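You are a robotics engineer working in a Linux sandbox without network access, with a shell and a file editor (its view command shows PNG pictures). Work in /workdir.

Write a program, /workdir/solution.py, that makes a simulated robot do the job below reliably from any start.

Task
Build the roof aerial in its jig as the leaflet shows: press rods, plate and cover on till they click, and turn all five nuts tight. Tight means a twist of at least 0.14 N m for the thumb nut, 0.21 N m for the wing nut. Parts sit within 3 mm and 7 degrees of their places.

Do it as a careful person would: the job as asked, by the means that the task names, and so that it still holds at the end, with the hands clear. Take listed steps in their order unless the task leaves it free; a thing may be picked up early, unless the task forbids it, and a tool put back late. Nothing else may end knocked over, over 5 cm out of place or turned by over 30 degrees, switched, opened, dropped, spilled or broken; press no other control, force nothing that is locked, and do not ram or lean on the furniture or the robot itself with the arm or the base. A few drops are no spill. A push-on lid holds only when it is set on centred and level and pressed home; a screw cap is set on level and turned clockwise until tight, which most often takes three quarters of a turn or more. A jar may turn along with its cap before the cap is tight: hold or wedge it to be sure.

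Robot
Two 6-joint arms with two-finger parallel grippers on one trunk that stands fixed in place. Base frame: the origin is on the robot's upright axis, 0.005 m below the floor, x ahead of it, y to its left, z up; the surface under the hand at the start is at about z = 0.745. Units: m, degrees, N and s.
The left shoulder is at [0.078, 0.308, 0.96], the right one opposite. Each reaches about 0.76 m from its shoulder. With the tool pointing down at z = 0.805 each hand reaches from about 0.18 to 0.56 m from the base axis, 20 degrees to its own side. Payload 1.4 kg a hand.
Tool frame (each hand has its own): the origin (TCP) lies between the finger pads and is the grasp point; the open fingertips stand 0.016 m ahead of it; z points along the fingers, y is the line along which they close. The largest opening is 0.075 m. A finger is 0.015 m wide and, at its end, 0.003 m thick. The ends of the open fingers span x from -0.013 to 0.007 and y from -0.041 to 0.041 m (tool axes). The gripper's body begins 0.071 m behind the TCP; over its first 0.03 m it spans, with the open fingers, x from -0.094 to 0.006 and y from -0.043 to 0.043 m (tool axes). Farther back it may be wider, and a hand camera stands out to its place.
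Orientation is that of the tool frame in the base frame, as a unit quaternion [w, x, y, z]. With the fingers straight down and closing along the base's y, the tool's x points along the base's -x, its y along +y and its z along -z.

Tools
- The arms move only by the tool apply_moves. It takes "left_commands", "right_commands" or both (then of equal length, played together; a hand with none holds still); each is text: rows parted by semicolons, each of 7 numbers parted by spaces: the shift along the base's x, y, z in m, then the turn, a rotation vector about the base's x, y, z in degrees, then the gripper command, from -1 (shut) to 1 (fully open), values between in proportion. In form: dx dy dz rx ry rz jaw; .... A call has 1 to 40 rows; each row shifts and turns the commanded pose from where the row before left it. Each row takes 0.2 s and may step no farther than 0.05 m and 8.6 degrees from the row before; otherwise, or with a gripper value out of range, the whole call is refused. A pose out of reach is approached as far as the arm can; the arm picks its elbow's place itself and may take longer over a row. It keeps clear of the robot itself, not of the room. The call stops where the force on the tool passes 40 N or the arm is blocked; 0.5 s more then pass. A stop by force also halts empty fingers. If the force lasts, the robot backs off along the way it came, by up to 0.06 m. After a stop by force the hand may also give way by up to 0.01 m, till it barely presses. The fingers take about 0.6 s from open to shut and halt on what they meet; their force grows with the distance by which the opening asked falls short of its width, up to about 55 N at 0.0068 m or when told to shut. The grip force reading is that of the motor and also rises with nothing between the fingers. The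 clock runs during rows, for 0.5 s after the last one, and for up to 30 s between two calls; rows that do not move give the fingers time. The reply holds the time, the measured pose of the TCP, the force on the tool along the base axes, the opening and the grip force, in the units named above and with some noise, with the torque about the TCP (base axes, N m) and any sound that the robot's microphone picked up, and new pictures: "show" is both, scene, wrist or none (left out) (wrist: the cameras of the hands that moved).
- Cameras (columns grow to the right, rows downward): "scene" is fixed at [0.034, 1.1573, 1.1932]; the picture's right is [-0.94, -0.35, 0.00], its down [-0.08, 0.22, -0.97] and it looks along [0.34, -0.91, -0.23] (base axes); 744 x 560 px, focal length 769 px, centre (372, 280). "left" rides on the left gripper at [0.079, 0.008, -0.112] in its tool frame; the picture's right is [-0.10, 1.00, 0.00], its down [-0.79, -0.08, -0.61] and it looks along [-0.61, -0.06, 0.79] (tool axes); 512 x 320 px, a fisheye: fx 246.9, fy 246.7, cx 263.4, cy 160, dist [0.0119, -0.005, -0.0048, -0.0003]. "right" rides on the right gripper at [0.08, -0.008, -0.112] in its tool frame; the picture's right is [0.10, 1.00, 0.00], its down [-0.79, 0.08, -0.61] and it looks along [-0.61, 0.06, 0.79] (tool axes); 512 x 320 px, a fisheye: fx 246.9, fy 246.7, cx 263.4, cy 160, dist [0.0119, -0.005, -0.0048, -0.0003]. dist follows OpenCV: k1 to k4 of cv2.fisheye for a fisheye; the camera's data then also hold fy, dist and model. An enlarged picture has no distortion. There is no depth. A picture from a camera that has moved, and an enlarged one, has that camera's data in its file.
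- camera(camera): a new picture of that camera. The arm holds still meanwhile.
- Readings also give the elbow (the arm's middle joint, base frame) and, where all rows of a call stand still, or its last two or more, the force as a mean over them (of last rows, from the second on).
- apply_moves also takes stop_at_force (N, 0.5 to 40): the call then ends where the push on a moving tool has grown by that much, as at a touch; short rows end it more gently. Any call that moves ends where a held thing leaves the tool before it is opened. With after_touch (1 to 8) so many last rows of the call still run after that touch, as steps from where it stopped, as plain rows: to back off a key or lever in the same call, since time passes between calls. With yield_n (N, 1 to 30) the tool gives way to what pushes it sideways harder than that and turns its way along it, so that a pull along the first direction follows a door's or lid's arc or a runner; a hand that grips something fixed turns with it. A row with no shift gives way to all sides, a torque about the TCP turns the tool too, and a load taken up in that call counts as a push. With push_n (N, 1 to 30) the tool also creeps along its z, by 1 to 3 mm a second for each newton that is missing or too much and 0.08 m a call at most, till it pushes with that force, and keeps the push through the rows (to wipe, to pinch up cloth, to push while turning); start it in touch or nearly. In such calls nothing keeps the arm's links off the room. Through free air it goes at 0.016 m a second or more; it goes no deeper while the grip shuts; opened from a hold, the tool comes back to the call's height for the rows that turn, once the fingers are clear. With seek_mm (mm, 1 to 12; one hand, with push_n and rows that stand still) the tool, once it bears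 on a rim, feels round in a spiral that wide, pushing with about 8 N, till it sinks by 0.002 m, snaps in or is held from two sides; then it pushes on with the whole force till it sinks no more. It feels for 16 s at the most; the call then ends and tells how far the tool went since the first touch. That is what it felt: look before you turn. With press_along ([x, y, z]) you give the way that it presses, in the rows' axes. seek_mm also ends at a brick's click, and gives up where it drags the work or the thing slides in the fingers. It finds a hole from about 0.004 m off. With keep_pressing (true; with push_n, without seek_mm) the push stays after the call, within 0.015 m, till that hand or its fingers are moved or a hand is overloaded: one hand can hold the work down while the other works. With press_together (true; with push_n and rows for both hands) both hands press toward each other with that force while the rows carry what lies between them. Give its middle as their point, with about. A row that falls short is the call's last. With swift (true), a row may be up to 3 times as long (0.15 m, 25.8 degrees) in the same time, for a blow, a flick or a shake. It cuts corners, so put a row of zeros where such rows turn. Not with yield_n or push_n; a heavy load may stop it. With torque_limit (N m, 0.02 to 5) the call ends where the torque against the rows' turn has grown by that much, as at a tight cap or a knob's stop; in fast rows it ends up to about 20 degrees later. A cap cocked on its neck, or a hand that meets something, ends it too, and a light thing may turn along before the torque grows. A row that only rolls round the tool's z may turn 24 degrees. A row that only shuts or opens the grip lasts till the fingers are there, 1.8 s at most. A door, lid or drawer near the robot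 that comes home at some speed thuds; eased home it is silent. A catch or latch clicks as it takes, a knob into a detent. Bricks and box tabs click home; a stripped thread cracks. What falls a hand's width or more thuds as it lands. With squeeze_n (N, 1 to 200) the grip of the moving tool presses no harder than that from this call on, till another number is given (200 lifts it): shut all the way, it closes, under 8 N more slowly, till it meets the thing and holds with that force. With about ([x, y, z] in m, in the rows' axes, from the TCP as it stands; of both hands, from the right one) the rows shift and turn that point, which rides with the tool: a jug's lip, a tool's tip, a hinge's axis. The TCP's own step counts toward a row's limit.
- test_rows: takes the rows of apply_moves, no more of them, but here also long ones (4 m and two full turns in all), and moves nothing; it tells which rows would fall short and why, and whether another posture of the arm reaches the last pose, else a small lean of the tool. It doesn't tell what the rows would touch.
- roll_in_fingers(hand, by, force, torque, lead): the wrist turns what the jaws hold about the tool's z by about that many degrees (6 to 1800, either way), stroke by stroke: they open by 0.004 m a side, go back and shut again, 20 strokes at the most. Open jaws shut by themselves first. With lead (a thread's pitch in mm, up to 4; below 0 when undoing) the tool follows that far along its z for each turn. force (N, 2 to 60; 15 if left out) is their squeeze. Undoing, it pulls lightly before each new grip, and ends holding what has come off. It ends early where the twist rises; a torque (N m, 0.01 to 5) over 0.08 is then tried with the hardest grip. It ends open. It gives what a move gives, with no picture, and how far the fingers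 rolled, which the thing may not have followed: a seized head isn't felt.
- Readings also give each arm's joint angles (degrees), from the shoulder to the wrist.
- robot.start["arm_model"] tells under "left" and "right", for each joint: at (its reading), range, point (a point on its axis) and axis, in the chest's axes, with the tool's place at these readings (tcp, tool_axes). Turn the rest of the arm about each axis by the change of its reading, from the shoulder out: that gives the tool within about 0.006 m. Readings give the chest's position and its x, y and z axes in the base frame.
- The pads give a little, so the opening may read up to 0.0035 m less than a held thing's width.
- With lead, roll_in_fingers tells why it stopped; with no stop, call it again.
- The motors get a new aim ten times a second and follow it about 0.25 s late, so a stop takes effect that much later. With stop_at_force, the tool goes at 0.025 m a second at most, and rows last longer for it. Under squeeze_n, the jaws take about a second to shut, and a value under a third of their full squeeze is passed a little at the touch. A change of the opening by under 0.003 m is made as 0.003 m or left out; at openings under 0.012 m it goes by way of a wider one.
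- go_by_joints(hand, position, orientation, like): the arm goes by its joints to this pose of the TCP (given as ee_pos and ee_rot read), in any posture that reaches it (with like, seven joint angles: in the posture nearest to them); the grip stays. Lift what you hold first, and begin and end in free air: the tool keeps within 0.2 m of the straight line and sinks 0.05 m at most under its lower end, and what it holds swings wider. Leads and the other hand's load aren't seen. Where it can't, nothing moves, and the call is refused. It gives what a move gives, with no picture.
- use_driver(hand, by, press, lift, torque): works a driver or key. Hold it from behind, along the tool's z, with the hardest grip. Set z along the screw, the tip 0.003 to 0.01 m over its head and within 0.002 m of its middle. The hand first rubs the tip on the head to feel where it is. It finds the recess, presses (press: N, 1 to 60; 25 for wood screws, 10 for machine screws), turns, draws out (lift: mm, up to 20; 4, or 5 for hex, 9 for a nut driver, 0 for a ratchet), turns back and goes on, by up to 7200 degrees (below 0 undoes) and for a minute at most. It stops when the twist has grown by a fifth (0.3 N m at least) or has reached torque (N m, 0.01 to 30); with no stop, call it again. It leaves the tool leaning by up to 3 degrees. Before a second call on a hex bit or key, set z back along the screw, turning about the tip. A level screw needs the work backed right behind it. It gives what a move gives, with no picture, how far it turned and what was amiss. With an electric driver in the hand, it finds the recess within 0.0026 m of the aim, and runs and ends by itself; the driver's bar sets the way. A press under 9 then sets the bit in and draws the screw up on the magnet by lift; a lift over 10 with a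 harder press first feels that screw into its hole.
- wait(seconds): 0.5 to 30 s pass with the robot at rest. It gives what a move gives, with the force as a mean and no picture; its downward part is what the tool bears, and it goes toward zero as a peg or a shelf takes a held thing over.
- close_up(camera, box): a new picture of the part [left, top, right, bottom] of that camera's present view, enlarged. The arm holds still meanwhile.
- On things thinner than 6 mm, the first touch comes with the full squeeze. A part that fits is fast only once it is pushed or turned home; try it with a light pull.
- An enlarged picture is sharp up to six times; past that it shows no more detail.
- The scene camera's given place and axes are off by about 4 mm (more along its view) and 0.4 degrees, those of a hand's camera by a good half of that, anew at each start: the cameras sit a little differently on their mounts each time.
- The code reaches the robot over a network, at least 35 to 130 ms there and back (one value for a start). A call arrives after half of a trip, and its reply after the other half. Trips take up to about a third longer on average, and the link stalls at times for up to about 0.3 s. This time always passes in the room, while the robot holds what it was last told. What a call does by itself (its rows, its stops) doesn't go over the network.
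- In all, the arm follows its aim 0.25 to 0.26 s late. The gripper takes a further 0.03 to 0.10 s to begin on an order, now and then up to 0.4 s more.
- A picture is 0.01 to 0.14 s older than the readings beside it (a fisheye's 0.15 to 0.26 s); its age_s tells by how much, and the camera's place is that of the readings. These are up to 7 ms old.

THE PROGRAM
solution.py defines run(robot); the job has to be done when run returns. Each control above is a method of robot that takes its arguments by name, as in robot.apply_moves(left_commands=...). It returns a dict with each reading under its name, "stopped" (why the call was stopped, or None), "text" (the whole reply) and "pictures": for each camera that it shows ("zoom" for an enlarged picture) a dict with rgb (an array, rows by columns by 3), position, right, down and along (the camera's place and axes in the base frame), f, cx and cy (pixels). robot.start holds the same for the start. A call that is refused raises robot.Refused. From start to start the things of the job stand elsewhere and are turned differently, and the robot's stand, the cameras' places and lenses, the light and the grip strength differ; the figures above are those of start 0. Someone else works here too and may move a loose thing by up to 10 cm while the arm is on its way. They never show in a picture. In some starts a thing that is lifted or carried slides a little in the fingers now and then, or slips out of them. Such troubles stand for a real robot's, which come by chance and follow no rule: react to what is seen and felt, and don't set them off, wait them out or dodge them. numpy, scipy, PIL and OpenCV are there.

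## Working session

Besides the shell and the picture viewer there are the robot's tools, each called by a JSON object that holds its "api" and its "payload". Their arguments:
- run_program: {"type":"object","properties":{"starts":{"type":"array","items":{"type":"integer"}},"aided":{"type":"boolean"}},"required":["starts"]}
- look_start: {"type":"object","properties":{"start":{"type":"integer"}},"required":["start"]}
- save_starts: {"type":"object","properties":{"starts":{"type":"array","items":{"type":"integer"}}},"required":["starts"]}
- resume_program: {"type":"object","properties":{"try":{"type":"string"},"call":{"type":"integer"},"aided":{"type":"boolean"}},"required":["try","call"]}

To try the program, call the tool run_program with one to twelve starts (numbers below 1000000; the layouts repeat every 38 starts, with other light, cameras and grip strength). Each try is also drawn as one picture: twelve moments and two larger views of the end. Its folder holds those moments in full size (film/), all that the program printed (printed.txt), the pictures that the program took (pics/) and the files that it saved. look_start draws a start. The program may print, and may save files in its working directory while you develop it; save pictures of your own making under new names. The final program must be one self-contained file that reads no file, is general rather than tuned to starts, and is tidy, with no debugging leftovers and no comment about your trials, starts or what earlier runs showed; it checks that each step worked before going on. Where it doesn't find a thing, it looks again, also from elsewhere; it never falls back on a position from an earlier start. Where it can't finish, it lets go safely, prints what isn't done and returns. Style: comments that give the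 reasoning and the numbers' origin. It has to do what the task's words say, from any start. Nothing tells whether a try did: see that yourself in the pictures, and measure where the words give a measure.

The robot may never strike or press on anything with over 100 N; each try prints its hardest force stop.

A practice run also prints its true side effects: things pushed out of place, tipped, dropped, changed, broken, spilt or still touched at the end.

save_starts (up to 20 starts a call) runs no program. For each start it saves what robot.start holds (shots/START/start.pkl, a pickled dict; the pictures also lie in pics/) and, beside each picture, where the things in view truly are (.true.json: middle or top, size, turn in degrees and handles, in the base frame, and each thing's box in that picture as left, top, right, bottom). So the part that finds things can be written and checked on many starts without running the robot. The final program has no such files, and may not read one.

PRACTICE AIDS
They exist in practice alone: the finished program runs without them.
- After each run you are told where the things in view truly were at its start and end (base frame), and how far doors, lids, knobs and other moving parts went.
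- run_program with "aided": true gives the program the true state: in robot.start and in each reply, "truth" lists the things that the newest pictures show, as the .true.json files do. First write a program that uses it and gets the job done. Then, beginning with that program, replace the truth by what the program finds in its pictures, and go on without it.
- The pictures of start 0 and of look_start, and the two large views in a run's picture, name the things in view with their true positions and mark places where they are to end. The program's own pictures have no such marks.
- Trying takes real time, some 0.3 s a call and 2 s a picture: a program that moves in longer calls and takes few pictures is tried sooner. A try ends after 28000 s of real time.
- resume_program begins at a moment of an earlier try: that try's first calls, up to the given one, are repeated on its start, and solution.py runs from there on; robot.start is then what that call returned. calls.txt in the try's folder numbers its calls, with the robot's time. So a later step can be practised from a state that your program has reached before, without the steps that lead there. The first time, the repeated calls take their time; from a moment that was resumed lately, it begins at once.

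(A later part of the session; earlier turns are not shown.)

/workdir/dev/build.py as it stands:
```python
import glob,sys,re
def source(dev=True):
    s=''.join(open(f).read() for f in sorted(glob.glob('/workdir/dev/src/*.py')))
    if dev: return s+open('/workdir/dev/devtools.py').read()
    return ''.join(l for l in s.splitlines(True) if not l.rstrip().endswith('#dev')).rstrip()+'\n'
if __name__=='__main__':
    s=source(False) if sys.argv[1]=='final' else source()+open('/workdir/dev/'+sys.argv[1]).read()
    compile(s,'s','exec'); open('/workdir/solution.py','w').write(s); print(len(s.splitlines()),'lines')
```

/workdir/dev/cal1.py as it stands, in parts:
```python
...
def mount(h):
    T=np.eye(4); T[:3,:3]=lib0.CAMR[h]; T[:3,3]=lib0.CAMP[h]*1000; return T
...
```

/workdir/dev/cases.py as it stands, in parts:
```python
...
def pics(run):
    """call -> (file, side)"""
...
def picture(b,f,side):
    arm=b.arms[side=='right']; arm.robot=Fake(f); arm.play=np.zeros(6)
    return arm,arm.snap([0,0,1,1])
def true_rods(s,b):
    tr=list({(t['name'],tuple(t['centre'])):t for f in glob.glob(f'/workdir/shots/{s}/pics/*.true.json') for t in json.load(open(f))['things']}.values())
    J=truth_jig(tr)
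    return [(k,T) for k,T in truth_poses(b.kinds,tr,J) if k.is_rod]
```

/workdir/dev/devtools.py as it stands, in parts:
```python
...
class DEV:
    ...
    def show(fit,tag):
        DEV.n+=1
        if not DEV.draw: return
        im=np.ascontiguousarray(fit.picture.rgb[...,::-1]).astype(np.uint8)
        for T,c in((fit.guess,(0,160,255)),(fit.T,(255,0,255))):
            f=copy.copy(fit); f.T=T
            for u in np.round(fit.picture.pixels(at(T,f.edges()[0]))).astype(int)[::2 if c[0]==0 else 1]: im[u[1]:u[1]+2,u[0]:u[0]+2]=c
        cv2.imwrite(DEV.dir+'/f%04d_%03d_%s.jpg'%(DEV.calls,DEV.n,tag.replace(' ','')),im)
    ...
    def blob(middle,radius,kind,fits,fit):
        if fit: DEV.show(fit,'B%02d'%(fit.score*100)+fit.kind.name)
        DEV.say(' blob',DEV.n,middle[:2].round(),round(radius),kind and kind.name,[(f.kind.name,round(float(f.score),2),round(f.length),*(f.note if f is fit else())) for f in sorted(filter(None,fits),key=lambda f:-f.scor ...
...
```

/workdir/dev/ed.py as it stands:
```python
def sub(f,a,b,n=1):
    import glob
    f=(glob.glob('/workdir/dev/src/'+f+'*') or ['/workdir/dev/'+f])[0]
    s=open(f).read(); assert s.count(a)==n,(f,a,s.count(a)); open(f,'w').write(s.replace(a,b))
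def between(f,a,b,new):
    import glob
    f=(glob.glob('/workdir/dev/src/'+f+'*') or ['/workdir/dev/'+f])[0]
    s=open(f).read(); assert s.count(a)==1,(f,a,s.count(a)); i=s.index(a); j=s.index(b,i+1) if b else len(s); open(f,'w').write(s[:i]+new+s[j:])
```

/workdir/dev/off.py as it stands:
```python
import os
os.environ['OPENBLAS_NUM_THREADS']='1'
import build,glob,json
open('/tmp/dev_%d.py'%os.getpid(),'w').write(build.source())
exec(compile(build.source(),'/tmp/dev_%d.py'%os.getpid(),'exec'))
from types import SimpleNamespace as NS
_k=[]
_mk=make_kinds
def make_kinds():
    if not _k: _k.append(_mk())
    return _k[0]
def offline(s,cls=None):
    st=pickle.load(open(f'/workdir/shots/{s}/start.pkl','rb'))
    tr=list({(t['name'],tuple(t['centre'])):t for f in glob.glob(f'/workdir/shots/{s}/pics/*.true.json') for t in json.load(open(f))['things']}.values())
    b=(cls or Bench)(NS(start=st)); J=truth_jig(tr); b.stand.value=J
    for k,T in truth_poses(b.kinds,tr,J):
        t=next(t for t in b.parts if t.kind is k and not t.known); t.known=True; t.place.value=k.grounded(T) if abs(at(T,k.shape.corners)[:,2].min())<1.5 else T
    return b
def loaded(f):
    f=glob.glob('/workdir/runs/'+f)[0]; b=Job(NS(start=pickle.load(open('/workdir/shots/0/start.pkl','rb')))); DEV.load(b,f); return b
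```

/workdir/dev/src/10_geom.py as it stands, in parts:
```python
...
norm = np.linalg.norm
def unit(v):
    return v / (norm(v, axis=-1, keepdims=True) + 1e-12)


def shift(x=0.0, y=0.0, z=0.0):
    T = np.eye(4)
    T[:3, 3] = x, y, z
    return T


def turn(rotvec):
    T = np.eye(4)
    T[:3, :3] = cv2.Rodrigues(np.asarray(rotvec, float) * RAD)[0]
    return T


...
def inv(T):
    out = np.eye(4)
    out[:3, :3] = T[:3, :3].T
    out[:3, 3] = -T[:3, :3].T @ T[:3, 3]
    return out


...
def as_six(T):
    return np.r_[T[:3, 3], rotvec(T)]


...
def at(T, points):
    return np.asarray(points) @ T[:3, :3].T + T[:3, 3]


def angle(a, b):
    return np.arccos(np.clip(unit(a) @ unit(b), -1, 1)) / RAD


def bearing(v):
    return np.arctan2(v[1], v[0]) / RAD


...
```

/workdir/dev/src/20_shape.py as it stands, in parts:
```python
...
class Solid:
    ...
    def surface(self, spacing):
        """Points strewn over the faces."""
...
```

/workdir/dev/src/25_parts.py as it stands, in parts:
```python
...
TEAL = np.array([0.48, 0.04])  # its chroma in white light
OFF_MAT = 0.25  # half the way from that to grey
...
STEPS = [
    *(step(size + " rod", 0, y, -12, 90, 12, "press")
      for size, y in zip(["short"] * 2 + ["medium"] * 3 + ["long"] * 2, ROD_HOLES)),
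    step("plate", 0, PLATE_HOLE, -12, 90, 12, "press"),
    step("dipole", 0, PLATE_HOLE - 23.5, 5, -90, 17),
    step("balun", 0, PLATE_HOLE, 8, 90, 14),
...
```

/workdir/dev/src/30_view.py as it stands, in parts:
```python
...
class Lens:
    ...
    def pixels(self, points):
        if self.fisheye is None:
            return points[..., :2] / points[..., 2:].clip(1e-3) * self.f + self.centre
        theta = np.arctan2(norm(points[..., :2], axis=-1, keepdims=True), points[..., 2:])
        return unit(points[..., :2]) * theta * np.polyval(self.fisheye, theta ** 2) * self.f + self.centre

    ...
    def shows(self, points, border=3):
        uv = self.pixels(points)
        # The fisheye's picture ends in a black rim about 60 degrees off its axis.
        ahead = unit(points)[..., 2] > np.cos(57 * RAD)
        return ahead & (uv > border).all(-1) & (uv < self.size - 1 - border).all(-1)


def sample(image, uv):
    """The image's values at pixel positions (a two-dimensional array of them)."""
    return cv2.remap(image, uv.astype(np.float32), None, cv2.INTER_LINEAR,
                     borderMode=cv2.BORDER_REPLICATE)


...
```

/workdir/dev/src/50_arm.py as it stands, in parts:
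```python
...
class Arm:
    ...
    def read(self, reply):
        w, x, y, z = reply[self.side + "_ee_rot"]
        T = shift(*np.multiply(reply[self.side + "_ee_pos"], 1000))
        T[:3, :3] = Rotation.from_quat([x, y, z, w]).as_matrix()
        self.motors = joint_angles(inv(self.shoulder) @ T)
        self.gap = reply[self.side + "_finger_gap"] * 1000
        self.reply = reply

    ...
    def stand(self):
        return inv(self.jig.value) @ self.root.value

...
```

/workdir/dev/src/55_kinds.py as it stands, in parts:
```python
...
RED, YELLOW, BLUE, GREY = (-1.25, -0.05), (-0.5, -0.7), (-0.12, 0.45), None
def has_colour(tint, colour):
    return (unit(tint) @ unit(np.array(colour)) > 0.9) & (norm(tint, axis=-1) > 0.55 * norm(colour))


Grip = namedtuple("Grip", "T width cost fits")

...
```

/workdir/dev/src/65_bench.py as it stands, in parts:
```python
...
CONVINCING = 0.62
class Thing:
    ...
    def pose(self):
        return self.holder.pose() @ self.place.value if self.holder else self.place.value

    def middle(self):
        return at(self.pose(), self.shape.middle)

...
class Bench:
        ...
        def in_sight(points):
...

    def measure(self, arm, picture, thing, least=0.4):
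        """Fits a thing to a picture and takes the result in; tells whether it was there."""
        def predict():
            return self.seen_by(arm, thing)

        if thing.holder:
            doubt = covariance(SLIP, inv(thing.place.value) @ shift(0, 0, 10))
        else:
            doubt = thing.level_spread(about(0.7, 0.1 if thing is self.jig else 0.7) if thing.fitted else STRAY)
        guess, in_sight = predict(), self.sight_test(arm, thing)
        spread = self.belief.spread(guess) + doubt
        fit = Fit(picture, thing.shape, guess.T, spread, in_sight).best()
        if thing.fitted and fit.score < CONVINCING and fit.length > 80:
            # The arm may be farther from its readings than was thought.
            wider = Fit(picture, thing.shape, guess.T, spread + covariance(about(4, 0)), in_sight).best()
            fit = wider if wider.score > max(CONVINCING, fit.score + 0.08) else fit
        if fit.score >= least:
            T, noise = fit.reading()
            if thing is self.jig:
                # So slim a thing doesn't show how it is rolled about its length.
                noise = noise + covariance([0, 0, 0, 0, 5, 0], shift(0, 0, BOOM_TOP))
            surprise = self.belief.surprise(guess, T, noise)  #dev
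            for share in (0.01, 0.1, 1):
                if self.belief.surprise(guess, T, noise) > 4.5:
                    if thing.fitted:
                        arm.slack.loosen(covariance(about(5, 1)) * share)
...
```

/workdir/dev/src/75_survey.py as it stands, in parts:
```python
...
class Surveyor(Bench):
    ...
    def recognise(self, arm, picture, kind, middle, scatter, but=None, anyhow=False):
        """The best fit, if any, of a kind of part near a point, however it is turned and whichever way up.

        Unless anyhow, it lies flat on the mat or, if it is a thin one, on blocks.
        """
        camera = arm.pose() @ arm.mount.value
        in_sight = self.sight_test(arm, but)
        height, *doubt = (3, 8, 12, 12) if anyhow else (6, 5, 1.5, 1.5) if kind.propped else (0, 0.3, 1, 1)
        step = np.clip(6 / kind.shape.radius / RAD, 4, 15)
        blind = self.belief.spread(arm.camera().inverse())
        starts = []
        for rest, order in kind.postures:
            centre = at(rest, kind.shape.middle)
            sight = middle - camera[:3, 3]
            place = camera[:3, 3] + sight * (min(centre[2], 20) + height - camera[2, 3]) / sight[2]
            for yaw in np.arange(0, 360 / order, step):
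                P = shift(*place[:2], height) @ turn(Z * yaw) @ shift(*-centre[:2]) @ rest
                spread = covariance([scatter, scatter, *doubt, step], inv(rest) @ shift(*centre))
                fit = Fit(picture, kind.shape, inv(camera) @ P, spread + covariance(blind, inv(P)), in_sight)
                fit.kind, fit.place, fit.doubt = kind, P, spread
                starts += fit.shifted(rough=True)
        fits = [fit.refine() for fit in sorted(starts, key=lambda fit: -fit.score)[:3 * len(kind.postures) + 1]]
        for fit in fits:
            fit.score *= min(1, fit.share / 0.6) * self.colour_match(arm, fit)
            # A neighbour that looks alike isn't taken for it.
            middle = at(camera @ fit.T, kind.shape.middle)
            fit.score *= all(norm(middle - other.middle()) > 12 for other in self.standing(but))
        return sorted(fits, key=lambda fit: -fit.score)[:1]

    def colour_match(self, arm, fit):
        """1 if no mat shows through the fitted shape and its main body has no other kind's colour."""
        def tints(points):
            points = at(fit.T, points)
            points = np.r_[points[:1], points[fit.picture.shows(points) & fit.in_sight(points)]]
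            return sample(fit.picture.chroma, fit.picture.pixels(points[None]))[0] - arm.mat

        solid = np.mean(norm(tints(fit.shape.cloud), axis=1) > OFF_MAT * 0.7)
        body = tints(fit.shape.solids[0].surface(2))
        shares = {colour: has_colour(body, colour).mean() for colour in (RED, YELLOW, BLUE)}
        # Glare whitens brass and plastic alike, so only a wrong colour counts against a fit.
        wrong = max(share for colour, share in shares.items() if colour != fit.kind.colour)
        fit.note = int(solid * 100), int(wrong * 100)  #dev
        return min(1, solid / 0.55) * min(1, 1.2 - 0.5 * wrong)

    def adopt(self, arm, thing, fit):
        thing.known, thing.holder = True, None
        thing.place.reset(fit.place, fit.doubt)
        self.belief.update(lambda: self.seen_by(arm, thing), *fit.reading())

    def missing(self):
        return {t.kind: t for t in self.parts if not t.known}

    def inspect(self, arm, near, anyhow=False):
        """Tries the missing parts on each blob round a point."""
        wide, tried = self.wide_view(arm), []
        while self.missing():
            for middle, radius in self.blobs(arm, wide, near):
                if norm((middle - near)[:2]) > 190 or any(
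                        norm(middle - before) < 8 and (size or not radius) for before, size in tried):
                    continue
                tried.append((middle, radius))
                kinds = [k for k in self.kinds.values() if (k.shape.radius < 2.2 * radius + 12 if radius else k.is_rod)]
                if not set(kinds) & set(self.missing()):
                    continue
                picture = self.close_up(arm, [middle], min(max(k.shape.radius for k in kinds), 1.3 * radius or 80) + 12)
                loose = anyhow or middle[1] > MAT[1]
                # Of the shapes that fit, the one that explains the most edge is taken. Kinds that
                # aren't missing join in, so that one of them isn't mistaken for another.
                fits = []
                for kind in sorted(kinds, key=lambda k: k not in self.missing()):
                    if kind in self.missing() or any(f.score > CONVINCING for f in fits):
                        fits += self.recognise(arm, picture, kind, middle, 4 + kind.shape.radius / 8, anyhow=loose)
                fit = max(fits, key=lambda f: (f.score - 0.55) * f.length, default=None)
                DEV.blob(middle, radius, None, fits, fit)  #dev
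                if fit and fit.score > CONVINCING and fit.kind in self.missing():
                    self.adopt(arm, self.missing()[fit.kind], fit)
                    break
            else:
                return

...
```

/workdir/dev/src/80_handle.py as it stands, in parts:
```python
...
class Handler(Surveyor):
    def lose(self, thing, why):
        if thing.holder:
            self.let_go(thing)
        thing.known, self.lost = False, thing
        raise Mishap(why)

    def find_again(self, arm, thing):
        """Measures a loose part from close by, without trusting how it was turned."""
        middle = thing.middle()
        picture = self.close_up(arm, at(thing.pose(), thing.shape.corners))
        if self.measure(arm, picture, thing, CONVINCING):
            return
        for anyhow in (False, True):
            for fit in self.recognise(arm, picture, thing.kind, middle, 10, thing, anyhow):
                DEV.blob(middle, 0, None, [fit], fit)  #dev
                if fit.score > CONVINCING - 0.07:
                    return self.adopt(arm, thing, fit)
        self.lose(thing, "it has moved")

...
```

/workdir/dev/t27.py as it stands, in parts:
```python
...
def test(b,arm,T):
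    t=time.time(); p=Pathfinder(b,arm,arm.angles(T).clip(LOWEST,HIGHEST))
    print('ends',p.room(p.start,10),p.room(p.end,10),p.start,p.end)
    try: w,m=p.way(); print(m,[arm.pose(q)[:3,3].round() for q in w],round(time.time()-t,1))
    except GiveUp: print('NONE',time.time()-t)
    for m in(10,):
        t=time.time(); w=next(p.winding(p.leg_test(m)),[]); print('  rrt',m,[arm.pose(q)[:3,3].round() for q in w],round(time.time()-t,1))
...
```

```bash
cd /workdir/dev; cat > /tmp/e.py <<'E'
from ed import *
sub('55_','''Grip = namedtuple''','''def leans_to(tint, colour):
    """Whether a tint lies off grey towards this colour more than any other; glare doesn't change that."""
    along = (tint + TEAL) @ unit(np.array([colour, RED, YELLOW, BLUE, (0, 0)]) + TEAL).T
    return along[..., 0] >= along.max(-1).clip(0.15) - 1e-6


Grip = namedtuple''')
between('75_','    def colour_match','    def adopt','''    def colour_match(self, arm, fit):
        """1 if the fitted shape covers the colours that it should, else less."""
        def share(test, points, hidden=1.0):
            points = at(fit.T, points)
            seen = fit.picture.shows(points) & fit.in_sight(points)
            tints = sample(fit.picture.chroma, fit.picture.pixels(points[None]))[0] - arm.mat
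            return test(tints[seen]).mean() if seen.sum() > 8 else hidden

        own, solids = fit.kind.colour, fit.shape.solids
        if fit.kind.is_rod:
            # The bare tube may cover a fifth of the clip and over half of an end cap.
            clip, *caps = (share(lambda t: leans_to(t, own), solids[k].surface(2)) for k in (0, 4, 6))
            fit.note = int(clip * 100), int(min(caps) * 100)  #dev
            return min(1, 0.4 + 0.8 * clip) * min(1, 0.85 + 0.5 * min(caps))
        solid = share(lambda t: norm(t, axis=1) > OFF_MAT * 0.7, fit.shape.cloud)
        # Glare whitens brass, so only a wrong colour counts against a fit.
        wrong = max(share(lambda t: has_colour(t, colour), solids[0].surface(2), 0)
                    for colour in (RED, YELLOW, BLUE) if colour != own)
        fit.note = int(solid * 100), int(wrong * 100)  #dev
        return min(1, solid / 0.55) * min(1, 1.2 - 0.5 * wrong)

''')
sub('75_','''        starts = []
        for rest, order in kind.postures:
''','''        starts, postures = [], kind.postures
        if anyhow and kind.is_rod:
            # Off the mat's edge a rod lies lower, and rolled by any angle.
            postures = postures + [(shift(0, 0, -2) @ turn(Y * roll) @ shift(*-kind.shape.middle), 1)
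                                   for roll in range(50, 160, 20)]
        for rest, order in postures:
''')
sub('75_','[:3 * len(kind.postures) + 1]','[:3 * len(postures) + 1]')
E
python /tmp/e.py 2>&1 || PYTHONPATH=. python /tmp/e.py
cat > t52.py <<'E'
from cases import *
os.makedirs('/tmp/o',exist_ok=True); DEV.dir='/tmp/o'
for f in glob.glob('/tmp/o/*'): os.remove(f)
for run,last in [('042_start18',520),('042_start6',244),('039_start14',450),('041_start13',200),('038_start10',450)]:
    if sys.argv[1:] and run not in sys.argv: continue
    b=loaded(run+'/state_s*'); P=pics(run); s=int(run.split('start')[1])
    for k,T in true_rods(s,b):
        m=at(T,k.shape.middle)
        if m[1]<480: continue
        t=min(b.parts,key=lambda t:norm(t.middle()-m)); print(run,k.name,m,angle(T[:3,2],Z).round()); n=0
        for c,(f,side) in P.items():
            if c>last or c<15 or 'zoom' not in f: continue
            arm,pic=picture(b,f,side); cam=arm.pose()@arm.mount.value
            if not pic.shows(at(inv(cam),[m]),130).all(): continue
            n+=1
            if n>9: break
            sight=m-cam[:3,3]; mid=cam[:3,3]+sight*(8-cam[2,3])/sight[2]+np.r_[np.random.default_rng(c).normal(size=2)*3,0]
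            t0=time.time(); fits=b.recognise(arm,pic,k,mid,4+k.shape.radius/8,t,True); DEV.calls=c
            for fit in fits:
                W=cam@fit.T; DEV.show(fit,run)
                print('   ',c,'sc %.2f len %d'%(fit.score,fit.length),fit.note,'err',at(W,k.shape.middle)-m,'tilt %.0f'%angle(W[:3,2],Z),'%.1fs'%(time.time()-t0))
E
python t52.py
```

```text
Traceback (most recent call last):
  File "/tmp/e.py", line 1, in <module>
    from ed import *
ModuleNotFoundError: No module named 'ed'
042_start18 long rod [-57.4 496.4  -1. ] 140.0
    51 sc 0.74 len 303 (91, 91) err [-0.9  2.8 -0.4] tilt 141 2.0s
    117 sc 0.73 len 344 (89, 53) err [-0.7  1.7 -0.3] tilt 141 1.9s
    121 sc 0.74 len 294 (90, 57) err [ 0.2 -0.9 -0.7] tilt 141 1.8s
    330 sc 0.72 len 315 (88, 44) err [-0.7  2.3 -1. ] tilt 141 1.9s
    437 sc 0.75 len 334 (89, 48) err [-1.1  2.3  1.4] tilt 140 2.0s
    441 sc 0.72 len 341 (90, 60) err [-0.7  2.  -0.4] tilt 141 2.0s
    442 sc 0.72 len 341 (90, 56) err [-0.8  1.9 -0.3] tilt 141 1.9s
    443 sc 0.75 len 340 (90, 57) err [-0.7  1.9 -0.5] tilt 141 1.9s
    447 sc 0.72 len 339 (90, 56) err [ 0.5  0.2 -0.7] tilt 141 1.8s
042_start6 medium rod [-107.   504.9   -2. ] 122.0
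    57 sc 0.75 len 340 (96, 80) err [-2.1 -1.1  1.3] tilt 120 1.8s
    58 sc 0.76 len 340 (96, 76) err [-2.3 -1.3  1.5] tilt 120 1.8s
    131 sc 0.74 len 337 (95, 74) err [-2.6  1.3  1.3] tilt 121 1.9s
    199 sc 0.74 len 336 (95, 55) err [-1.6  1.4  1. ] tilt 120 1.8s
    206 sc 0.73 len 335 (95, 52) err [-1.7  1.3  0.6] tilt 121 1.7s
    215 sc 0.72 len 334 (95, 53) err [-1.7 -0.3  0.3] tilt 121 1.8s
    222 sc 0.73 len 336 (94, 51) err [-1.8  0.1  1. ] tilt 120 1.8s
    229 sc 0.73 len 331 (95, 52) err [-1.3 -0.5  0.3] tilt 121 1.7s
    236 sc 0.71 len 330 (95, 55) err [-1.4  0.5  0.5] tilt 122 1.8s
039_start14 long rod [153.4 498.3   1. ] 62.0
    40 sc 0.71 len 277 (92, 18) err [-3.4  0.9 -1.4] tilt 63 2.1s
    103 sc 0.76 len 271 (89, 53) err [-2.7 -1.4  0.6] tilt 62 1.9s
    412 sc 0.77 len 327 (90, 46) err [-1.6 -0.  -1.6] tilt 63 1.9s
    414 sc 0.76 len 327 (89, 46) err [-2.4 -0.1 -0.8] tilt 63 1.9s
    418 sc 0.74 len 326 (88, 47) err [-4.9  1.   0.4] tilt 62 1.9s
    420 sc 0.71 len 319 (88, 42) err [-4.4 -0.4 -2. ] tilt 63 2.0s
    428 sc 0.28 len 315 (50, 0) err [17.8  5.3 11.3] tilt 59 2.0s
041_start13 short rod [ 81.3 497.    4. ] 81.0
    38 sc 0.80 len 300 (90, 52) err [0.9 0.3 0.1] tilt 82 1.7s
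    40 sc 0.80 len 300 (95, 60) err [ 1.3  0.6 -0.7] tilt 82 1.7s
    46 sc 0.78 len 303 (91, 60) err [ 2.   0.7 -0.3] tilt 81 1.6s
    48 sc 0.78 len 304 (90, 50) err [1.  0.2 1.1] tilt 81 1.6s
    121 sc 0.50 len 313 (82, 33) err [ 0.1  2.  -2.8] tilt 81 1.7s
    129 sc 0.33 len 190 (46, 100) err [ 3.4 12.3 22.9] tilt 48 1.7s
038_start10 medium rod [-129.   506.2   -1. ] 85.0
    50 sc 0.72 len 332 (94, 82) err [-1.7 -0.   2.1] tilt 85 1.8s
038_start10 long rod [ 74.  499.4   2. ] 69.0
    38 sc 0.72 len 324 (90, 56) err [-1.5  0.7  0.4] tilt 69 1.9s
```

```bash
cd /workdir/dev; cat > e.py <<'E'
from ed import *
s=open('src/75_survey.py').read(); i=s.index('    def colour_match'); j=s.index('    def adopt'); cm=s[i:j]; open('src/75_survey.py','w').write(s[:i]+s[j:])
cm=cm.replace('(self, arm, fit):','(self, arm, fit, kind):').replace('fit.kind.','kind.')
sub('65_','    def measure(self',cm+'    def measure(self')
sub('75_','self.colour_match(arm, fit)','self.colour_match(arm, fit, kind)')
sub('65_','''        if fit.score >= least:
''','''        if not thing.fitted and not thing.holder and thing.kind.is_rod:
            fit.score *= self.colour_match(arm, fit, thing.kind)
        if fit.score >= least:
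''')
sub('75_','''                    self.adopt(arm, self.missing()[fit.kind], fit)
''','''                    self.adopt(arm, self.missing()[fit.kind], fit)
                    # What was found may be the blob's neighbour.
                    tried.pop()
''')
between('80_','        for anyhow in (False, True):','        self.lose(thing, "it has moved")','''        fits = self.recognise(arm, picture, thing.kind, middle, 10, thing)
        if not fits or fits[0].score < CONVINCING + 0.06:
            # A fit that is free to tilt has to be clearly better than one that lies flat.
            fits += [fit for fit in self.recognise(arm, picture, thing.kind, middle, 10, thing, anyhow=True)
                     if not fits or fit.score > fits[0].score + 0.03]
        DEV.blob(middle, 0, None, fits, fits and fits[-1])  #dev
        if fits and fits[-1].score > CONVINCING - 0.07:
            return self.adopt(arm, thing, fits[-1])
''')
E
python e.py; cat src/70_plan.py src/90_job.py; cat tplan.py
```

```text
# ----------------------------------------------------------------------------
# Choosing arms and grips. A part that lies on its side or too far off is first
# set down on the mat, once or twice, till one grip suits both it and its seat.
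# ----------------------------------------------------------------------------

STANDOFF = 38  # mm short of a grip, from where the camera sees the part past the fingers
Move = namedtuple("Move", "arm grip target final")


class Planner:
    """Plans for one part. The parts of the coming steps count as standing in their seats."""

    def __init__(self, bench, thing, seats=(), coming=()):
        self.bench, self.thing, self.seats, self.coming = bench, thing, list(seats), coming
        self.cloud = np.vstack([bench.cloud(but=thing)] + [at(s.seat, bench.kinds[s.kind].shape.cloud) for s in coming])
        self.grips = list(thing.kind.grips)

    def opening(self, arm, P, grip):
        """How wide to open round the part at pose P, and a cost for how tight it is there."""
        bench, T = self.bench, P @ grip.T
        corners = at(P, self.thing.shape.corners)
        # Past the mat's edge a part lies lower, and so may the fingers.
        floor = min(0, at(P, self.thing.shape.middle)[2] - 8) if corners[:, 2].min() < -2 else 0
        cloud = self.cloud[norm(self.cloud - T[:3, 3], axis=1) < 230]
        back = T @ shift(0, 0, -STANDOFF)
        if all(bench.elbow_room(arm, W, self.cloud) > 0 for W in (T, back)):
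            shut = bench.clearance(T, grip.width, cloud, floor)
            if shut > 0 and bench.clearance(back, grip.width + 14, cloud, floor) > 3:
                for side, cost in ((7, 0), (4.5, 0.15), (3, 0.5)):
                    room = min(shut, bench.clearance(T, grip.width + 2 * side, cloud, floor))
                    if room > (0 if side == 3 else min(shut - 0.3, 1.5)):
                        return grip.width + 2 * side, cost + 0.5 * np.exp(-room / 1.5)
        return grip.width + 6, np.inf

    def costs(self, poses, allowed=True):
        """By pose of the part, arm and grip: how awkward it is for the arm alone."""
        grips = np.array([g.T for g in self.grips])
        own = np.array([g.cost for g in self.grips])
        table = np.full((len(poses), 2, len(grips)), np.inf, np.float32)
        hands = np.array([at(g.T, hand_points(round(g.width) + 5)) for g in self.grips])
        above = {}
        for row, P in zip(table, poses):
            key = tuple(P[2].round(3))
            if key not in above:
                floor = min(0, at(P, self.thing.shape.corners)[:, 2].min())
                above[key] = np.flatnonzero(((hands @ P[2, :3]).min(1) + P[2, 3] > floor) & allowed)
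            T = P @ grips[above[key]]
            lean = np.arccos(-T[:, 2, 2].clip(-1, 1)) / RAD
            for cells, arm in zip(row, self.bench.arms):
                cells[above[key]] = (0.5 + own[above[key]] / 2 + (lean / 55) ** 2 + lean / 200
                                     + np.maximum(self.bench.reach_cost(arm, T),
                                                  self.bench.reach_cost(arm, shift(0, 0, STANDOFF) @ T)))
        return table.reshape(len(poses), -1)

    def odd_grips(self, draws=300000):
        """Grips drawn at random that reach the part as it lies, for when none of the usual ones does."""
        P, shape = self.thing.pose(), self.thing.shape
        random = np.random.default_rng(0)
        T = np.tile(np.eye(4), (draws, 1, 1))
        T[:, :3, :3] = Rotation.random(draws, random).as_matrix()
        on_blade = random.uniform([-5, 0, 7], [4, 0, 13.5], (draws, 3))
        T[:, :3, 3] = random.choice(shape.cloud, draws) - np.einsum("nij,nj->ni", T[:, :3, :3], on_blade)
        T = T[((P @ T)[:, 2, :3] @ PALM.corners.T).min(1) + (P @ T)[:, 2, 3] > 5]
        for arm in self.bench.arms:
            near = T[np.isfinite(self.bench.reach_cost(arm, P @ T))][:6000]
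            grips = sorted(filter(None, map(self.thing.kind.holding, near)), key=lambda grip: grip.cost)
            yield from itertools.islice((g for g in grips if np.isfinite(self.opening(arm, P, g)[1])), 60)

    def spots(self):
        """Poses in which the part may be let go on the mat, and for each the one it then takes."""
        bench, kind = self.bench, self.thing.kind
        pitch, corner = 5, -MAT - 150
        cells = np.mgrid[corner[0]:-corner[0]:pitch, corner[1]:-corner[1]:pitch].transpose(1, 2, 0)
        free = KDTree(np.r_[self.cloud, bench.rests][:, :2]).query(cells)[0]
        free = np.minimum(free, (MAT - abs(cells)).min(2) + 20)
        grid = cells[::2, ::2][(abs(cells[::2, ::2]) < MAT - 20).all(2)]
        # A hand is freest 370 mm from its shoulder, and away from the trunk.
        strain = [(abs(norm(grid - arm.stand()[:2, 3], axis=1) - 370) - 40).clip(0) for arm in bench.arms]
        strain = np.array(strain + [np.maximum(*strain)]) + (300 - at(bench.stand.value, grid @ np.eye(2, 3))[:, 0]).clip(0)
        poses, becomes = [], []
        for yaw, (k, rest) in itertools.product(range(0, 360, 30), enumerate(kind.rests)):
            ground = turn(Z * yaw) @ shift(*-at(rest, kind.shape.middle) * [1, 1, 0])
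            outline = thinned(at(ground @ rest, kind.shape.cloud)[:, :2], 10)
            room = free[tuple(((grid[:, None] + outline - corner) / pitch).round().astype(int).T)].min(0)
            chosen = set()
            for merit in np.where(room > 12, room.clip(None, 50) - 0.2 * strain, -np.inf):
                for _ in range(4):
                    chosen |= {merit.argmax()} if np.isfinite(merit.max()) else set()
                    merit[norm(grid - grid[merit.argmax()], axis=1) < 70] = -np.inf
            for spot, lying in itertools.product(grid[list(chosen)], [rest] + kind.leanings * (k == 0)):
                becomes.append(len(poses) if lying is rest else becomes[-1])
                poses.append(shift(*spot) @ ground @ lying)
        return poses, becomes

    def route(self, spots=(), becomes=(), early=False):
        """The cost and the first move of the cheapest way to a seat.

        If early, that move is made before the coming steps, and so ends on the mat.
        Nearness to other things is slow to check, so that is done only along the way
        that looks cheapest, till one stands up to it.
        """
        thing, count = self.thing, len(self.grips)
        poses = [thing.pose(), *self.seats, *spots]
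        first = 1 + len(self.seats)
        table = np.vstack([self.costs(poses[:1]), self.costs(self.seats, np.array([g.fits for g in self.grips]))]
                          + ([self.costs(spots)] if spots else []))
        becomes = np.r_[np.arange(first), np.array(becomes, int) + first]
        for row in np.flatnonzero(becomes != np.arange(len(poses))):
            table[row] += 0.25 + (angle(poses[row][:3, 2], Z) / 40) ** 4
        checked = np.zeros(table.shape, bool)
        useful = np.flatnonzero(np.isfinite(table[1:]).any(0))
        if not len(useful):
            return np.inf, None
        table, checked = table[:, useful], checked[:, useful]

        now = Planner(self.bench, thing) if early else self

        def hold(column):
            side, index = divmod(useful[column], count)
            return self.bench.arms[side], self.grips[index]

        for _ in range(2000):
            # togo[k]: the cost from each pose to a seat in at most k moves.
            togo, held = [np.where((np.arange(len(poses)) < first) & (np.arange(len(poses)) > 0), 0, np.inf)], []
            for k in range(4 if spots else 1):
                if early and k == 3:
                    togo[-1][:first] = np.inf
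                open_rows = np.isfinite(togo[-1][becomes])
                held.append((table[open_rows] + togo[-1][becomes][open_rows, None].astype(np.float32)).min(0))
                togo.append(np.minimum(togo[-1], (table + held[-1]).min(1)))
                cost, togo[-1][0] = togo[-1][0], np.inf
            if not np.isfinite(cost):
                break
            row, cells = 0, []
            for after, carrying in zip(togo[-2::-1], held[::-1]):
                columns = np.argsort(table[row] + carrying)[:4]
                cells += [(row, c) for c in columns[::-1]]
                row = (table[:, columns[0]] + after[becomes]).argmin()
                cells.append((row, columns[0]))
                if row < first:
                    break
                row = becomes[row]
            if all(checked[cell] for cell in cells):
                row, column = cells[min(4, len(useful))]
                return cost, Move(*hold(column), poses[row], row < first)
            for row, column in cells:
                if not checked[row, column] and np.isfinite(table[row, column]):
                    arm, grip = hold(column)
                    table[row, column] += (self if row else now).opening(arm, poses[row], grip)[1]
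                checked[row, column] = True
        return np.inf, None

    def nearest_spot(self):
        """The handiest pose on the mat for the part as it is held."""
        arm = self.thing.holder
        grip = Grip(inv(self.thing.place.value), arm.gap + 1, 0, False)
        self.grips = [grip]
        spots, _ = self.spots()
        # If the fingers reach below it, it has to fall the last bit.
        for height in (0, 4, 8, 16):
            poses = shift(0, 0, height) @ spots
            costs = self.costs(poses)[:, self.bench.arms.index(arm)]
            for k in np.argsort(costs)[:np.isfinite(costs).sum()]:
                if np.isfinite(self.opening(arm, poses[k], grip)[1]):
                    return poses[k]
        raise GiveUp("no room to put down the " + self.thing.kind.name)

    def next_move(self, early=False):
        cost, move = (np.inf, None) if early else self.route()
        # Two moves cost about 3 at the least.
        if cost > 3.5:
            spots = self.spots()
            cost, move = self.route(*spots, early)
            if not move and not self.thing.holder and (early or not self.coming):
                self.grips += Planner(self.bench, self.thing).odd_grips()
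                cost, move = self.route(*spots, early)
        DEV.plan(self, cost, move)  #dev
        return cost, move


# ----------------------------------------------------------------------------
# The job
# ----------------------------------------------------------------------------

class Job(Screwer):
    def loose(self, step):
        return [t for t in self.parts if t.kind.name == step.kind and t.known and not t.fitted]

    def seats(self, step):
        """The poses in which the hand may let go of a step's part."""
        kind = self.kinds[step.kind]
        seat = shift(0, 0, step.entry - 3 if step.finish == "screw" else 2) @ step.seat
        return [seat @ turn(Z * a) for a in range(0, 360, 15 if kind.is_round else 360 // kind.order)]

    def clear_away(self, thing, coming, step):
        """Moves a part aside now if, after the coming steps, it would be harder to get at."""
        for _ in range(3):
            planner = Planner(self, thing, self.seats(step), coming)
            later, _ = planner.next_move()
            # What lies under the aerial is also hard to see.
            above = planner.cloud[planner.cloud[:, 2] > BOOM_TOP + 2]
            later += 1.5 * (norm((above - thing.middle())[:, :2], axis=1).min() < 20)
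            now, move = planner.next_move(early=True) if later > 3 else (np.inf, None)
            if not now < later - 0.3:
                break
            self.pick(thing, move)
            self.set_down(thing, move.target)

    def make_room(self, steps):
        """Sees to the loose parts near the first of these steps, before its part roofs them over."""
        roof = KDTree(at(steps[0].seat, self.kinds[steps[0].kind].shape.cloud)[:, :2])
        for k, step in {step.kind: (k, step) for k, step in enumerate(steps) if step.kind != steps[0].kind}.values():
            for thing in self.loose(step):
                if not thing.handy and roof.query(thing.middle()[:2])[0] < 130:
                    self.clear_away(thing, steps[:k], step)
                    thing.handy = True

    def fetch(self, step):
        """Gets a part for the step into a grip that can seat it; returns it and its seat."""
        things, seats = self.loose(step), self.seats(step)
        # One that lies askew on the seat is in the way of any other.
        things = [t for t in things if (self.misfit(t, step.seat)[:2] < 20).all()] or things
        for _ in range(6):
            plans = [(Planner(self, thing, seats).next_move(), thing) for thing in things]
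            (_, move), thing = min(plans, key=lambda plan: plan[0][0])
            if not move:
                raise GiveUp("no grip reaches the " + step.kind)
            self.pick(thing, move)
            if move.final:
                return thing, step.seat @ turn(Z * bearing((inv(step.seat) @ move.target)[:3, 0]))
            self.set_down(thing, move.target)
            things = [thing]
        raise Mishap("it doesn't come to lie handily")

    def is_on(self, thing, step):
        """Whether a part has got past the top of its stud or the boom."""
        most = [3, step.entry - 2 if step.finish == "screw" else 4.5, 8]
        return thing.threaded or (self.misfit(thing, step.seat) < most).all()

    def do_step(self, step):
        # What two presses don't get home has caught on something, and is set on anew.
        thing = next((t for t in self.loose(step) if self.is_on(t, step) and (t.presses < 2 or self.latched())), None)
        if not thing:
            thing, seat = self.fetch(step)
            thing.presses = 0
            self.heard.clear()
            self.insert(thing, seat, step)
            self.withdraw(thing.holder, thing, seat)
            if not self.is_on(thing, step) and not self.latched():
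                raise Mishap("it sits askew")
        if step.finish == "press" and not self.latched():
            thing.presses += 1
            self.withdraw(self.press(thing), thing, step.seat)
            if not self.latched():
                raise Mishap("it hasn't clicked")
        if step.finish == "screw":
            self.screw(thing, step.seat)
        thing.fitted = True
        self.heard.clear()
        DEV.say("DONE", step.kind, self.misfit(thing, step.seat))  #dev

    def empty_hands(self):
        """Puts down what a hand still holds, or notes where it fell."""
        for arm in self.arms:
            thing = arm.held
            if thing and arm.gap < EMPTY:
                self.lose(thing, "it has fallen")
            if thing:
                self.set_down(thing, Planner(self, thing).nearest_spot())

    def take_step(self, steps):
        """Does the first of these steps, starting over after each mishap."""
        step = steps[0]
        for _ in range(12):
            try:
                self.empty_hands()
                if not self.surveyed:
                    self.search()
                    self.surveyed = True
                if self.lost:
                    self.search(self.lost.kind, self.lost.middle())
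                    self.lost = None
                if not self.loose(step):
                    self.search(self.kinds[step.kind])
                if not self.loose(step):
                    raise GiveUp(f"the {step.kind} isn't to be found")
                self.make_room(steps)
                return self.do_step(step)
            except Mishap as mishap:
                print(f"At the {step.kind}: {mishap}.")
                DEV.say("MISHAP", mishap)  #dev
        raise GiveUp(f"the {step.kind} went wrong again and again")

    def leave(self):
        """Puts down what the hands hold, and takes them clear."""
        for action in [self.empty_hands] * 2 + [functools.partial(self.park, arm) for arm in self.arms]:
            try:
                action()
            except (GiveUp, Mishap, self.robot.Refused) as why:
                print(f"On leaving: {why}.")


def run(robot):
    job, steps = Job(robot), list(STEPS)
    try:
        job.find_jig()
        while steps:
            job.take_step(steps)
            steps.pop(0)
        print("The aerial is built.")
    except (GiveUp, Mishap, robot.Refused) as why:
        print(f"Stopping: {why}. Not done:", ", ".join(step.kind for step in steps))
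    job.leave()

from off import *
class Sim(Job):
    def pick(b,t,m): b.moves.append('%s:%s%.0f/%.0f'%(t.kind.name[:2],m.arm.side[0],angle((t.pose()@m.grip.T)[:3,2],-Z),angle((m.target@m.grip.T)[:3,2],-Z))+('' if m.final else '>'+'!'*int(m.grip.cost>1.4)+'(%.0f,%.0f)'%tuple(m.target[:2,3]))); b.rests=np.r_[b.rests,at(t.pose(),t.shape.cloud[::5])] if t.kind.propped else b.rests
    def set_down(b,t,R):
        tilt=angle(R[:3,2],Z); t.place.value=t.kind.grounded(turn_about(R[:3,3],unit(np.cross(R[:3,2],Z))*tilt)@R) if tilt<38 else R
def setup(s,seed=0):
    b=offline(s,Sim); b.moves=[]; rng=np.random.default_rng(s+1000*seed)
    try:
        o=offline(s+38 if s<38 else s-38)
        for u in o.parts:
            if u.known and all(norm(u.middle()-t.middle())>8 for t in b.parts if t.known):
                t=next(t for t in b.parts if t.kind is u.kind and not t.known); t.known=True; t.place.value=u.place.value
    except StopIteration: pass
    for t in b.parts:
        while not t.known:
            n=t.kind.name
            P=shift(rng.uniform(-165,140),rng.uniform(-135,-35) if n=='wing nut' else rng.uniform(-10,100),0)@turn(Z*rng.uniform(0,360))@t.kind.postures[rng.integers(1,3) if n=='wing nut' else 0][0]
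            if KDTree(b.cloud()[:,:2]).query(at(P,t.shape.cloud)[:,:2])[0].min()>2: t.known=True; t.place.value=P
    return b
def simulate(s,seed=0):
    b=setup(s,seed); t0=time.time(); bad=[]
    for i,st in enumerate(STEPS):
        n=len(b.moves); b.make_room(STEPS[i:]); b.moves[n:]=[m+'@%d'%i for m in b.moves[n:]]
        try: t,_=b.fetch(st)
        except (GiveUp,Mishap) as e: t=b.loose(st)[0]; bad.append((i,t.kind.name,t.middle().round(),str(e)[:7]))
        t.place.value=st.seat; t.fitted=True
    print('START',s,b.stand.value[:2,3].round(),'%.0fs'%(time.time()-t0),'moves',len(b.moves)-1,'BAD' if bad else '',bad); print('    ',' '.join(m for m in b.moves if '>' in m or m=='||' or max(map(int,m[4:].split('/')))>35),flush=True)
if __name__=='__main__':
    DEV.out=open('/tmp/plan_%s.txt'%sys.argv[1],'w')
    for s in map(int,sys.argv[1:]): simulate(s)
```

```bash
cd /workdir/dev; sed -n 1,84p src/50_arm.py; cat > t53.py <<'E'
from off import *
b=loaded('042_start6/state_x*')
print(as_six(b.stand.value))
for a in b.arms: print(a.side,a.stand()[:3,3],a.zero.value)
for t in b.parts:
    if not t.fitted: print(t.kind.name,t.known,t.middle(),'yaw %.0f'%bearing(t.pose()[:3,0]),'tilt %.0f'%angle(t.pose()[:3,2],Z),[round(norm((t.middle()-a.stand()[:3,3])[:2])) for a in b.arms])
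for s in STEPS[6:]: print(s.kind,[round(norm((s.seat-a.stand())[:2,3])) for a in b.arms],end='; ')
E
python t53.py; ls ../shots/6/pics; grep -n "def cover_shape" -A8 src/25_parts.py
```

```text
# ----------------------------------------------------------------------------
# The arms
# ----------------------------------------------------------------------------

# Each joint's place on the link before it and its axis, from robot.start["arm_model"].
LINKS = [((0, 0, 0), Z), ((20, 0, 0), Y), ((0, 0, 264), Y),
         ((-60, 0, 245), Y), ((0, 0, 74), -X), ((0, 0, 0), -Z)]
WRIST_TO_TCP = np.array([44, 0, 166.3])
# The joints' ranges less a little; the elbow is straight at 13.8 degrees.
LOWEST = np.array([-140, -85, 17, -87, -87, -117])
HIGHEST = np.array([140, 115, 160, 87, 87, 117])
# N m for each degree by which a joint is kept from its aim, from pressing on the mat.
STIFFNESS = np.array([80, 80, 80, 10, 10, 10]) * RAD
# The play by which a link trails its motor, and the links' masses (link, kg, place);
# both from fitting the camera's true poses to the readings.
BACKLASH = np.array([0.155, 0.02, 0.02, 0.02, 0.05, 0.05])
MASSES = [(1, 1.3, (0, 0, 130)), (2, 0.9, (-50, 0, 120)), (3, 0.45, (0, 0, 55)),
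          (4, 0.36, (0, 0, 0)), (5, 0.7, (0, 0, 70))]
# By how much friction keeps an unloaded joint from its aim, from the readings at rest.
DEAD_BAND = np.array([0.39, 0.42, 0.35, 0.5, 0.58, 0.6])
# A joint's miss that isn't worth a move, as each move comes with noise of its own.
NEAR_ENOUGH = np.array([0.04, 0.04, 0.04, 0.1, 0.12, 0.2])
# What that fit leaves unexplained at the tool.
SLACK = about(0.5, 0.1)

WIDEST = 75
EMPTY = 2  # a narrower gap holds nothing: the thinnest grip is 6 mm, and the pads give 3.5
FINGERTIP = 16


def finger_piece(*sections):
    return Solid([(x, y, z) for z, back, thick in sections for x in (back, 6.5) for y in (0, thick)])


# The finger on the tool's +y side when shut: a blade that grows to a wide root.
FINGER = Shape([finger_piece((16, -5, 2.4), (0, -18, 5), (-12, -29, 7)),
                finger_piece((-12, -29, 7), (-42, -61, 16.5), (-55, -75, 20.5), (-68, -75, 20.5)),
                finger_piece((-42, -61, 16.5), (-53, -94.5, 20), (-68, -94.5, 20))], spacing=8)
# The gripper's body, the wrist, the camera's stalk and the camera.
PALM = Shape([box((-94.5, 6.5), 43, (-88, -63)), tube((-44, 0, -88), (-44, 0, -195), 31),
              box((-20, 80), 13, (-129, -115)), box((71, 105), 22, (-139, -105))], spacing=8)


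def links(q):
    """The poses of the six links and of the tool, from the shoulder."""
    poses = [np.eye(4)]
    for (place, axis), a in zip(LINKS, q):
        poses.append(poses[-1] @ shift(*place) @ turn(axis * a))
    return poses[1:] + [poses[-1] @ shift(*WRIST_TO_TCP)]


def jacobian(q):
    """The tool's nudge, in its own axes, for one degree of each joint."""
    *poses, tool = links(q)
    return np.array([carry(inv(tool) @ T)[:, 3:] @ axis for T, (_, axis) in zip(poses, LINKS)]).T


def gravity(q):
    """The torque (N m) that the arm's weight puts on each joint."""
    poses = np.array(links(q)[:6])
    axes = np.einsum("nij,nj->ni", poses[:, :3, :3], [axis for _, axis in LINKS])
    torque = np.zeros(6)
    for k, kg, place in MASSES:
        lever = (at(poses[k], place) - poses[:, :3, 3]) / 1000
        torque[:k + 1] += 9.8 * kg * (lever[:, 0] * axes[:, 1] - lever[:, 1] * axes[:, 0])[:k + 1]
    return torque


def joint_angles(T):
    """The angles for one or many tool poses; out of reach, the elbow comes out straight."""
    R = T[..., :3, :3]
    wrist = T[..., :3, 3] - R @ WRIST_TO_TCP
    q0 = np.arctan2(wrist[..., 1], wrist[..., 0])
    c, s = np.cos(q0)[..., None], np.sin(q0)[..., None]
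    out, side = c * R[..., 0, :] + s * R[..., 1, :], c * R[..., 1, :] - s * R[..., 0, :]
    q4 = np.arcsin(side[..., 2].clip(-1, 1))
    q5 = np.arctan2(-side[..., 0], side[..., 1])
    pitch = (np.arctan2(out[..., 2], R[..., 2, 2]) + 1) % (2 * np.pi) - 1
    r = np.hypot(wrist[..., 0], wrist[..., 1]) - 20 - 74 * np.sin(pitch)
    z = wrist[..., 2] - 74 * np.cos(pitch)
    upper, fore = 264, np.hypot(245, 60)
    bend = np.arccos(((r * r + z * z - upper ** 2 - fore ** 2) / (2 * upper * fore)).clip(-1, 1))
    q1 = np.arctan2(r, z) - np.arctan2(fore * np.sin(bend), upper + fore * np.cos(bend))
    q2 = bend + np.arctan2(60, 245)
[530.8 -80.8 741.6  -0.    0.    4.7]
left [-436.8  421.3  219.2] [ 0.8 -0.8 -0.  -1.1 -0.1  0.4]
right [-490.  -185.4  217.6] [-1.  -0.3 -0.1 -2.9 -0.5 -0.2]
cover True [129.5  68.5  15. ] yaw 175 tilt 0 [667, 669]
reflector True [   0.2 -421.2   58.4] yaw 90 tilt 0 [949, 544]
washer True [ -78.9 -155.1   10.4] yaw -0 tilt 0 [678, 412]
wing nut True [-158.6 -354.4    7. ] yaw 48 tilt 88 [824, 372]
saddle True [  79.6 -213.9    6.9] yaw 90 tilt 0 [819, 570]
strap True [ 141.6 -214.4   18.2] yaw 90 tilt 0 [859, 632]
wing nut True [-144.8   21.     9.5] yaw -150 tilt 0 [496, 402]
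wing nut True [-126.5 -259.3    9.5] yaw -30 tilt 0 [748, 371]
long rod [572, 544]; plate [610, 522]; dipole [626, 515]; balun [610, 522]; thumb nut [625, 542]; thumb nut [595, 503]; cover [610, 522]; reflector [696, 494]; washer [713, 492]; wing nut [713, 492]; saddle [783, 492]; strap [783, 492]; wing nut [755, 490]; wing nut [811, 496]; 000_left.json
000_left.png
000_left.true.json
000_right.json
000_right.png
000_right.true.json
000_scene.json
000_scene.png
000_scene.true.json
104:def cover_shape():
105-    return Shape([box(25, 46, (0, 30), bevel=0.7)])
106-
107-
108-def reflector_shape():
109-    solids = [box((-34.3, 35.8), 13.9, (11.5, 15.3)), box((-28.3, -16.3), 8.5, (15.3, 111.5), bevel=0.7)]
110-    solids += [box((-34.3, -4.1), (9.3 * s, 13.9 * s), (0, 11.5), weight=0.3) for s in SIDES]
111-    solids += [tube((-22.4, -135, z), (-22.4, 135, z), 2.5, weight=0.3) for z in (36.4, 70.5, 104.6)]
112-    return Shape(solids, [hole((22.2, 0, 15.3), 3.6)])
```

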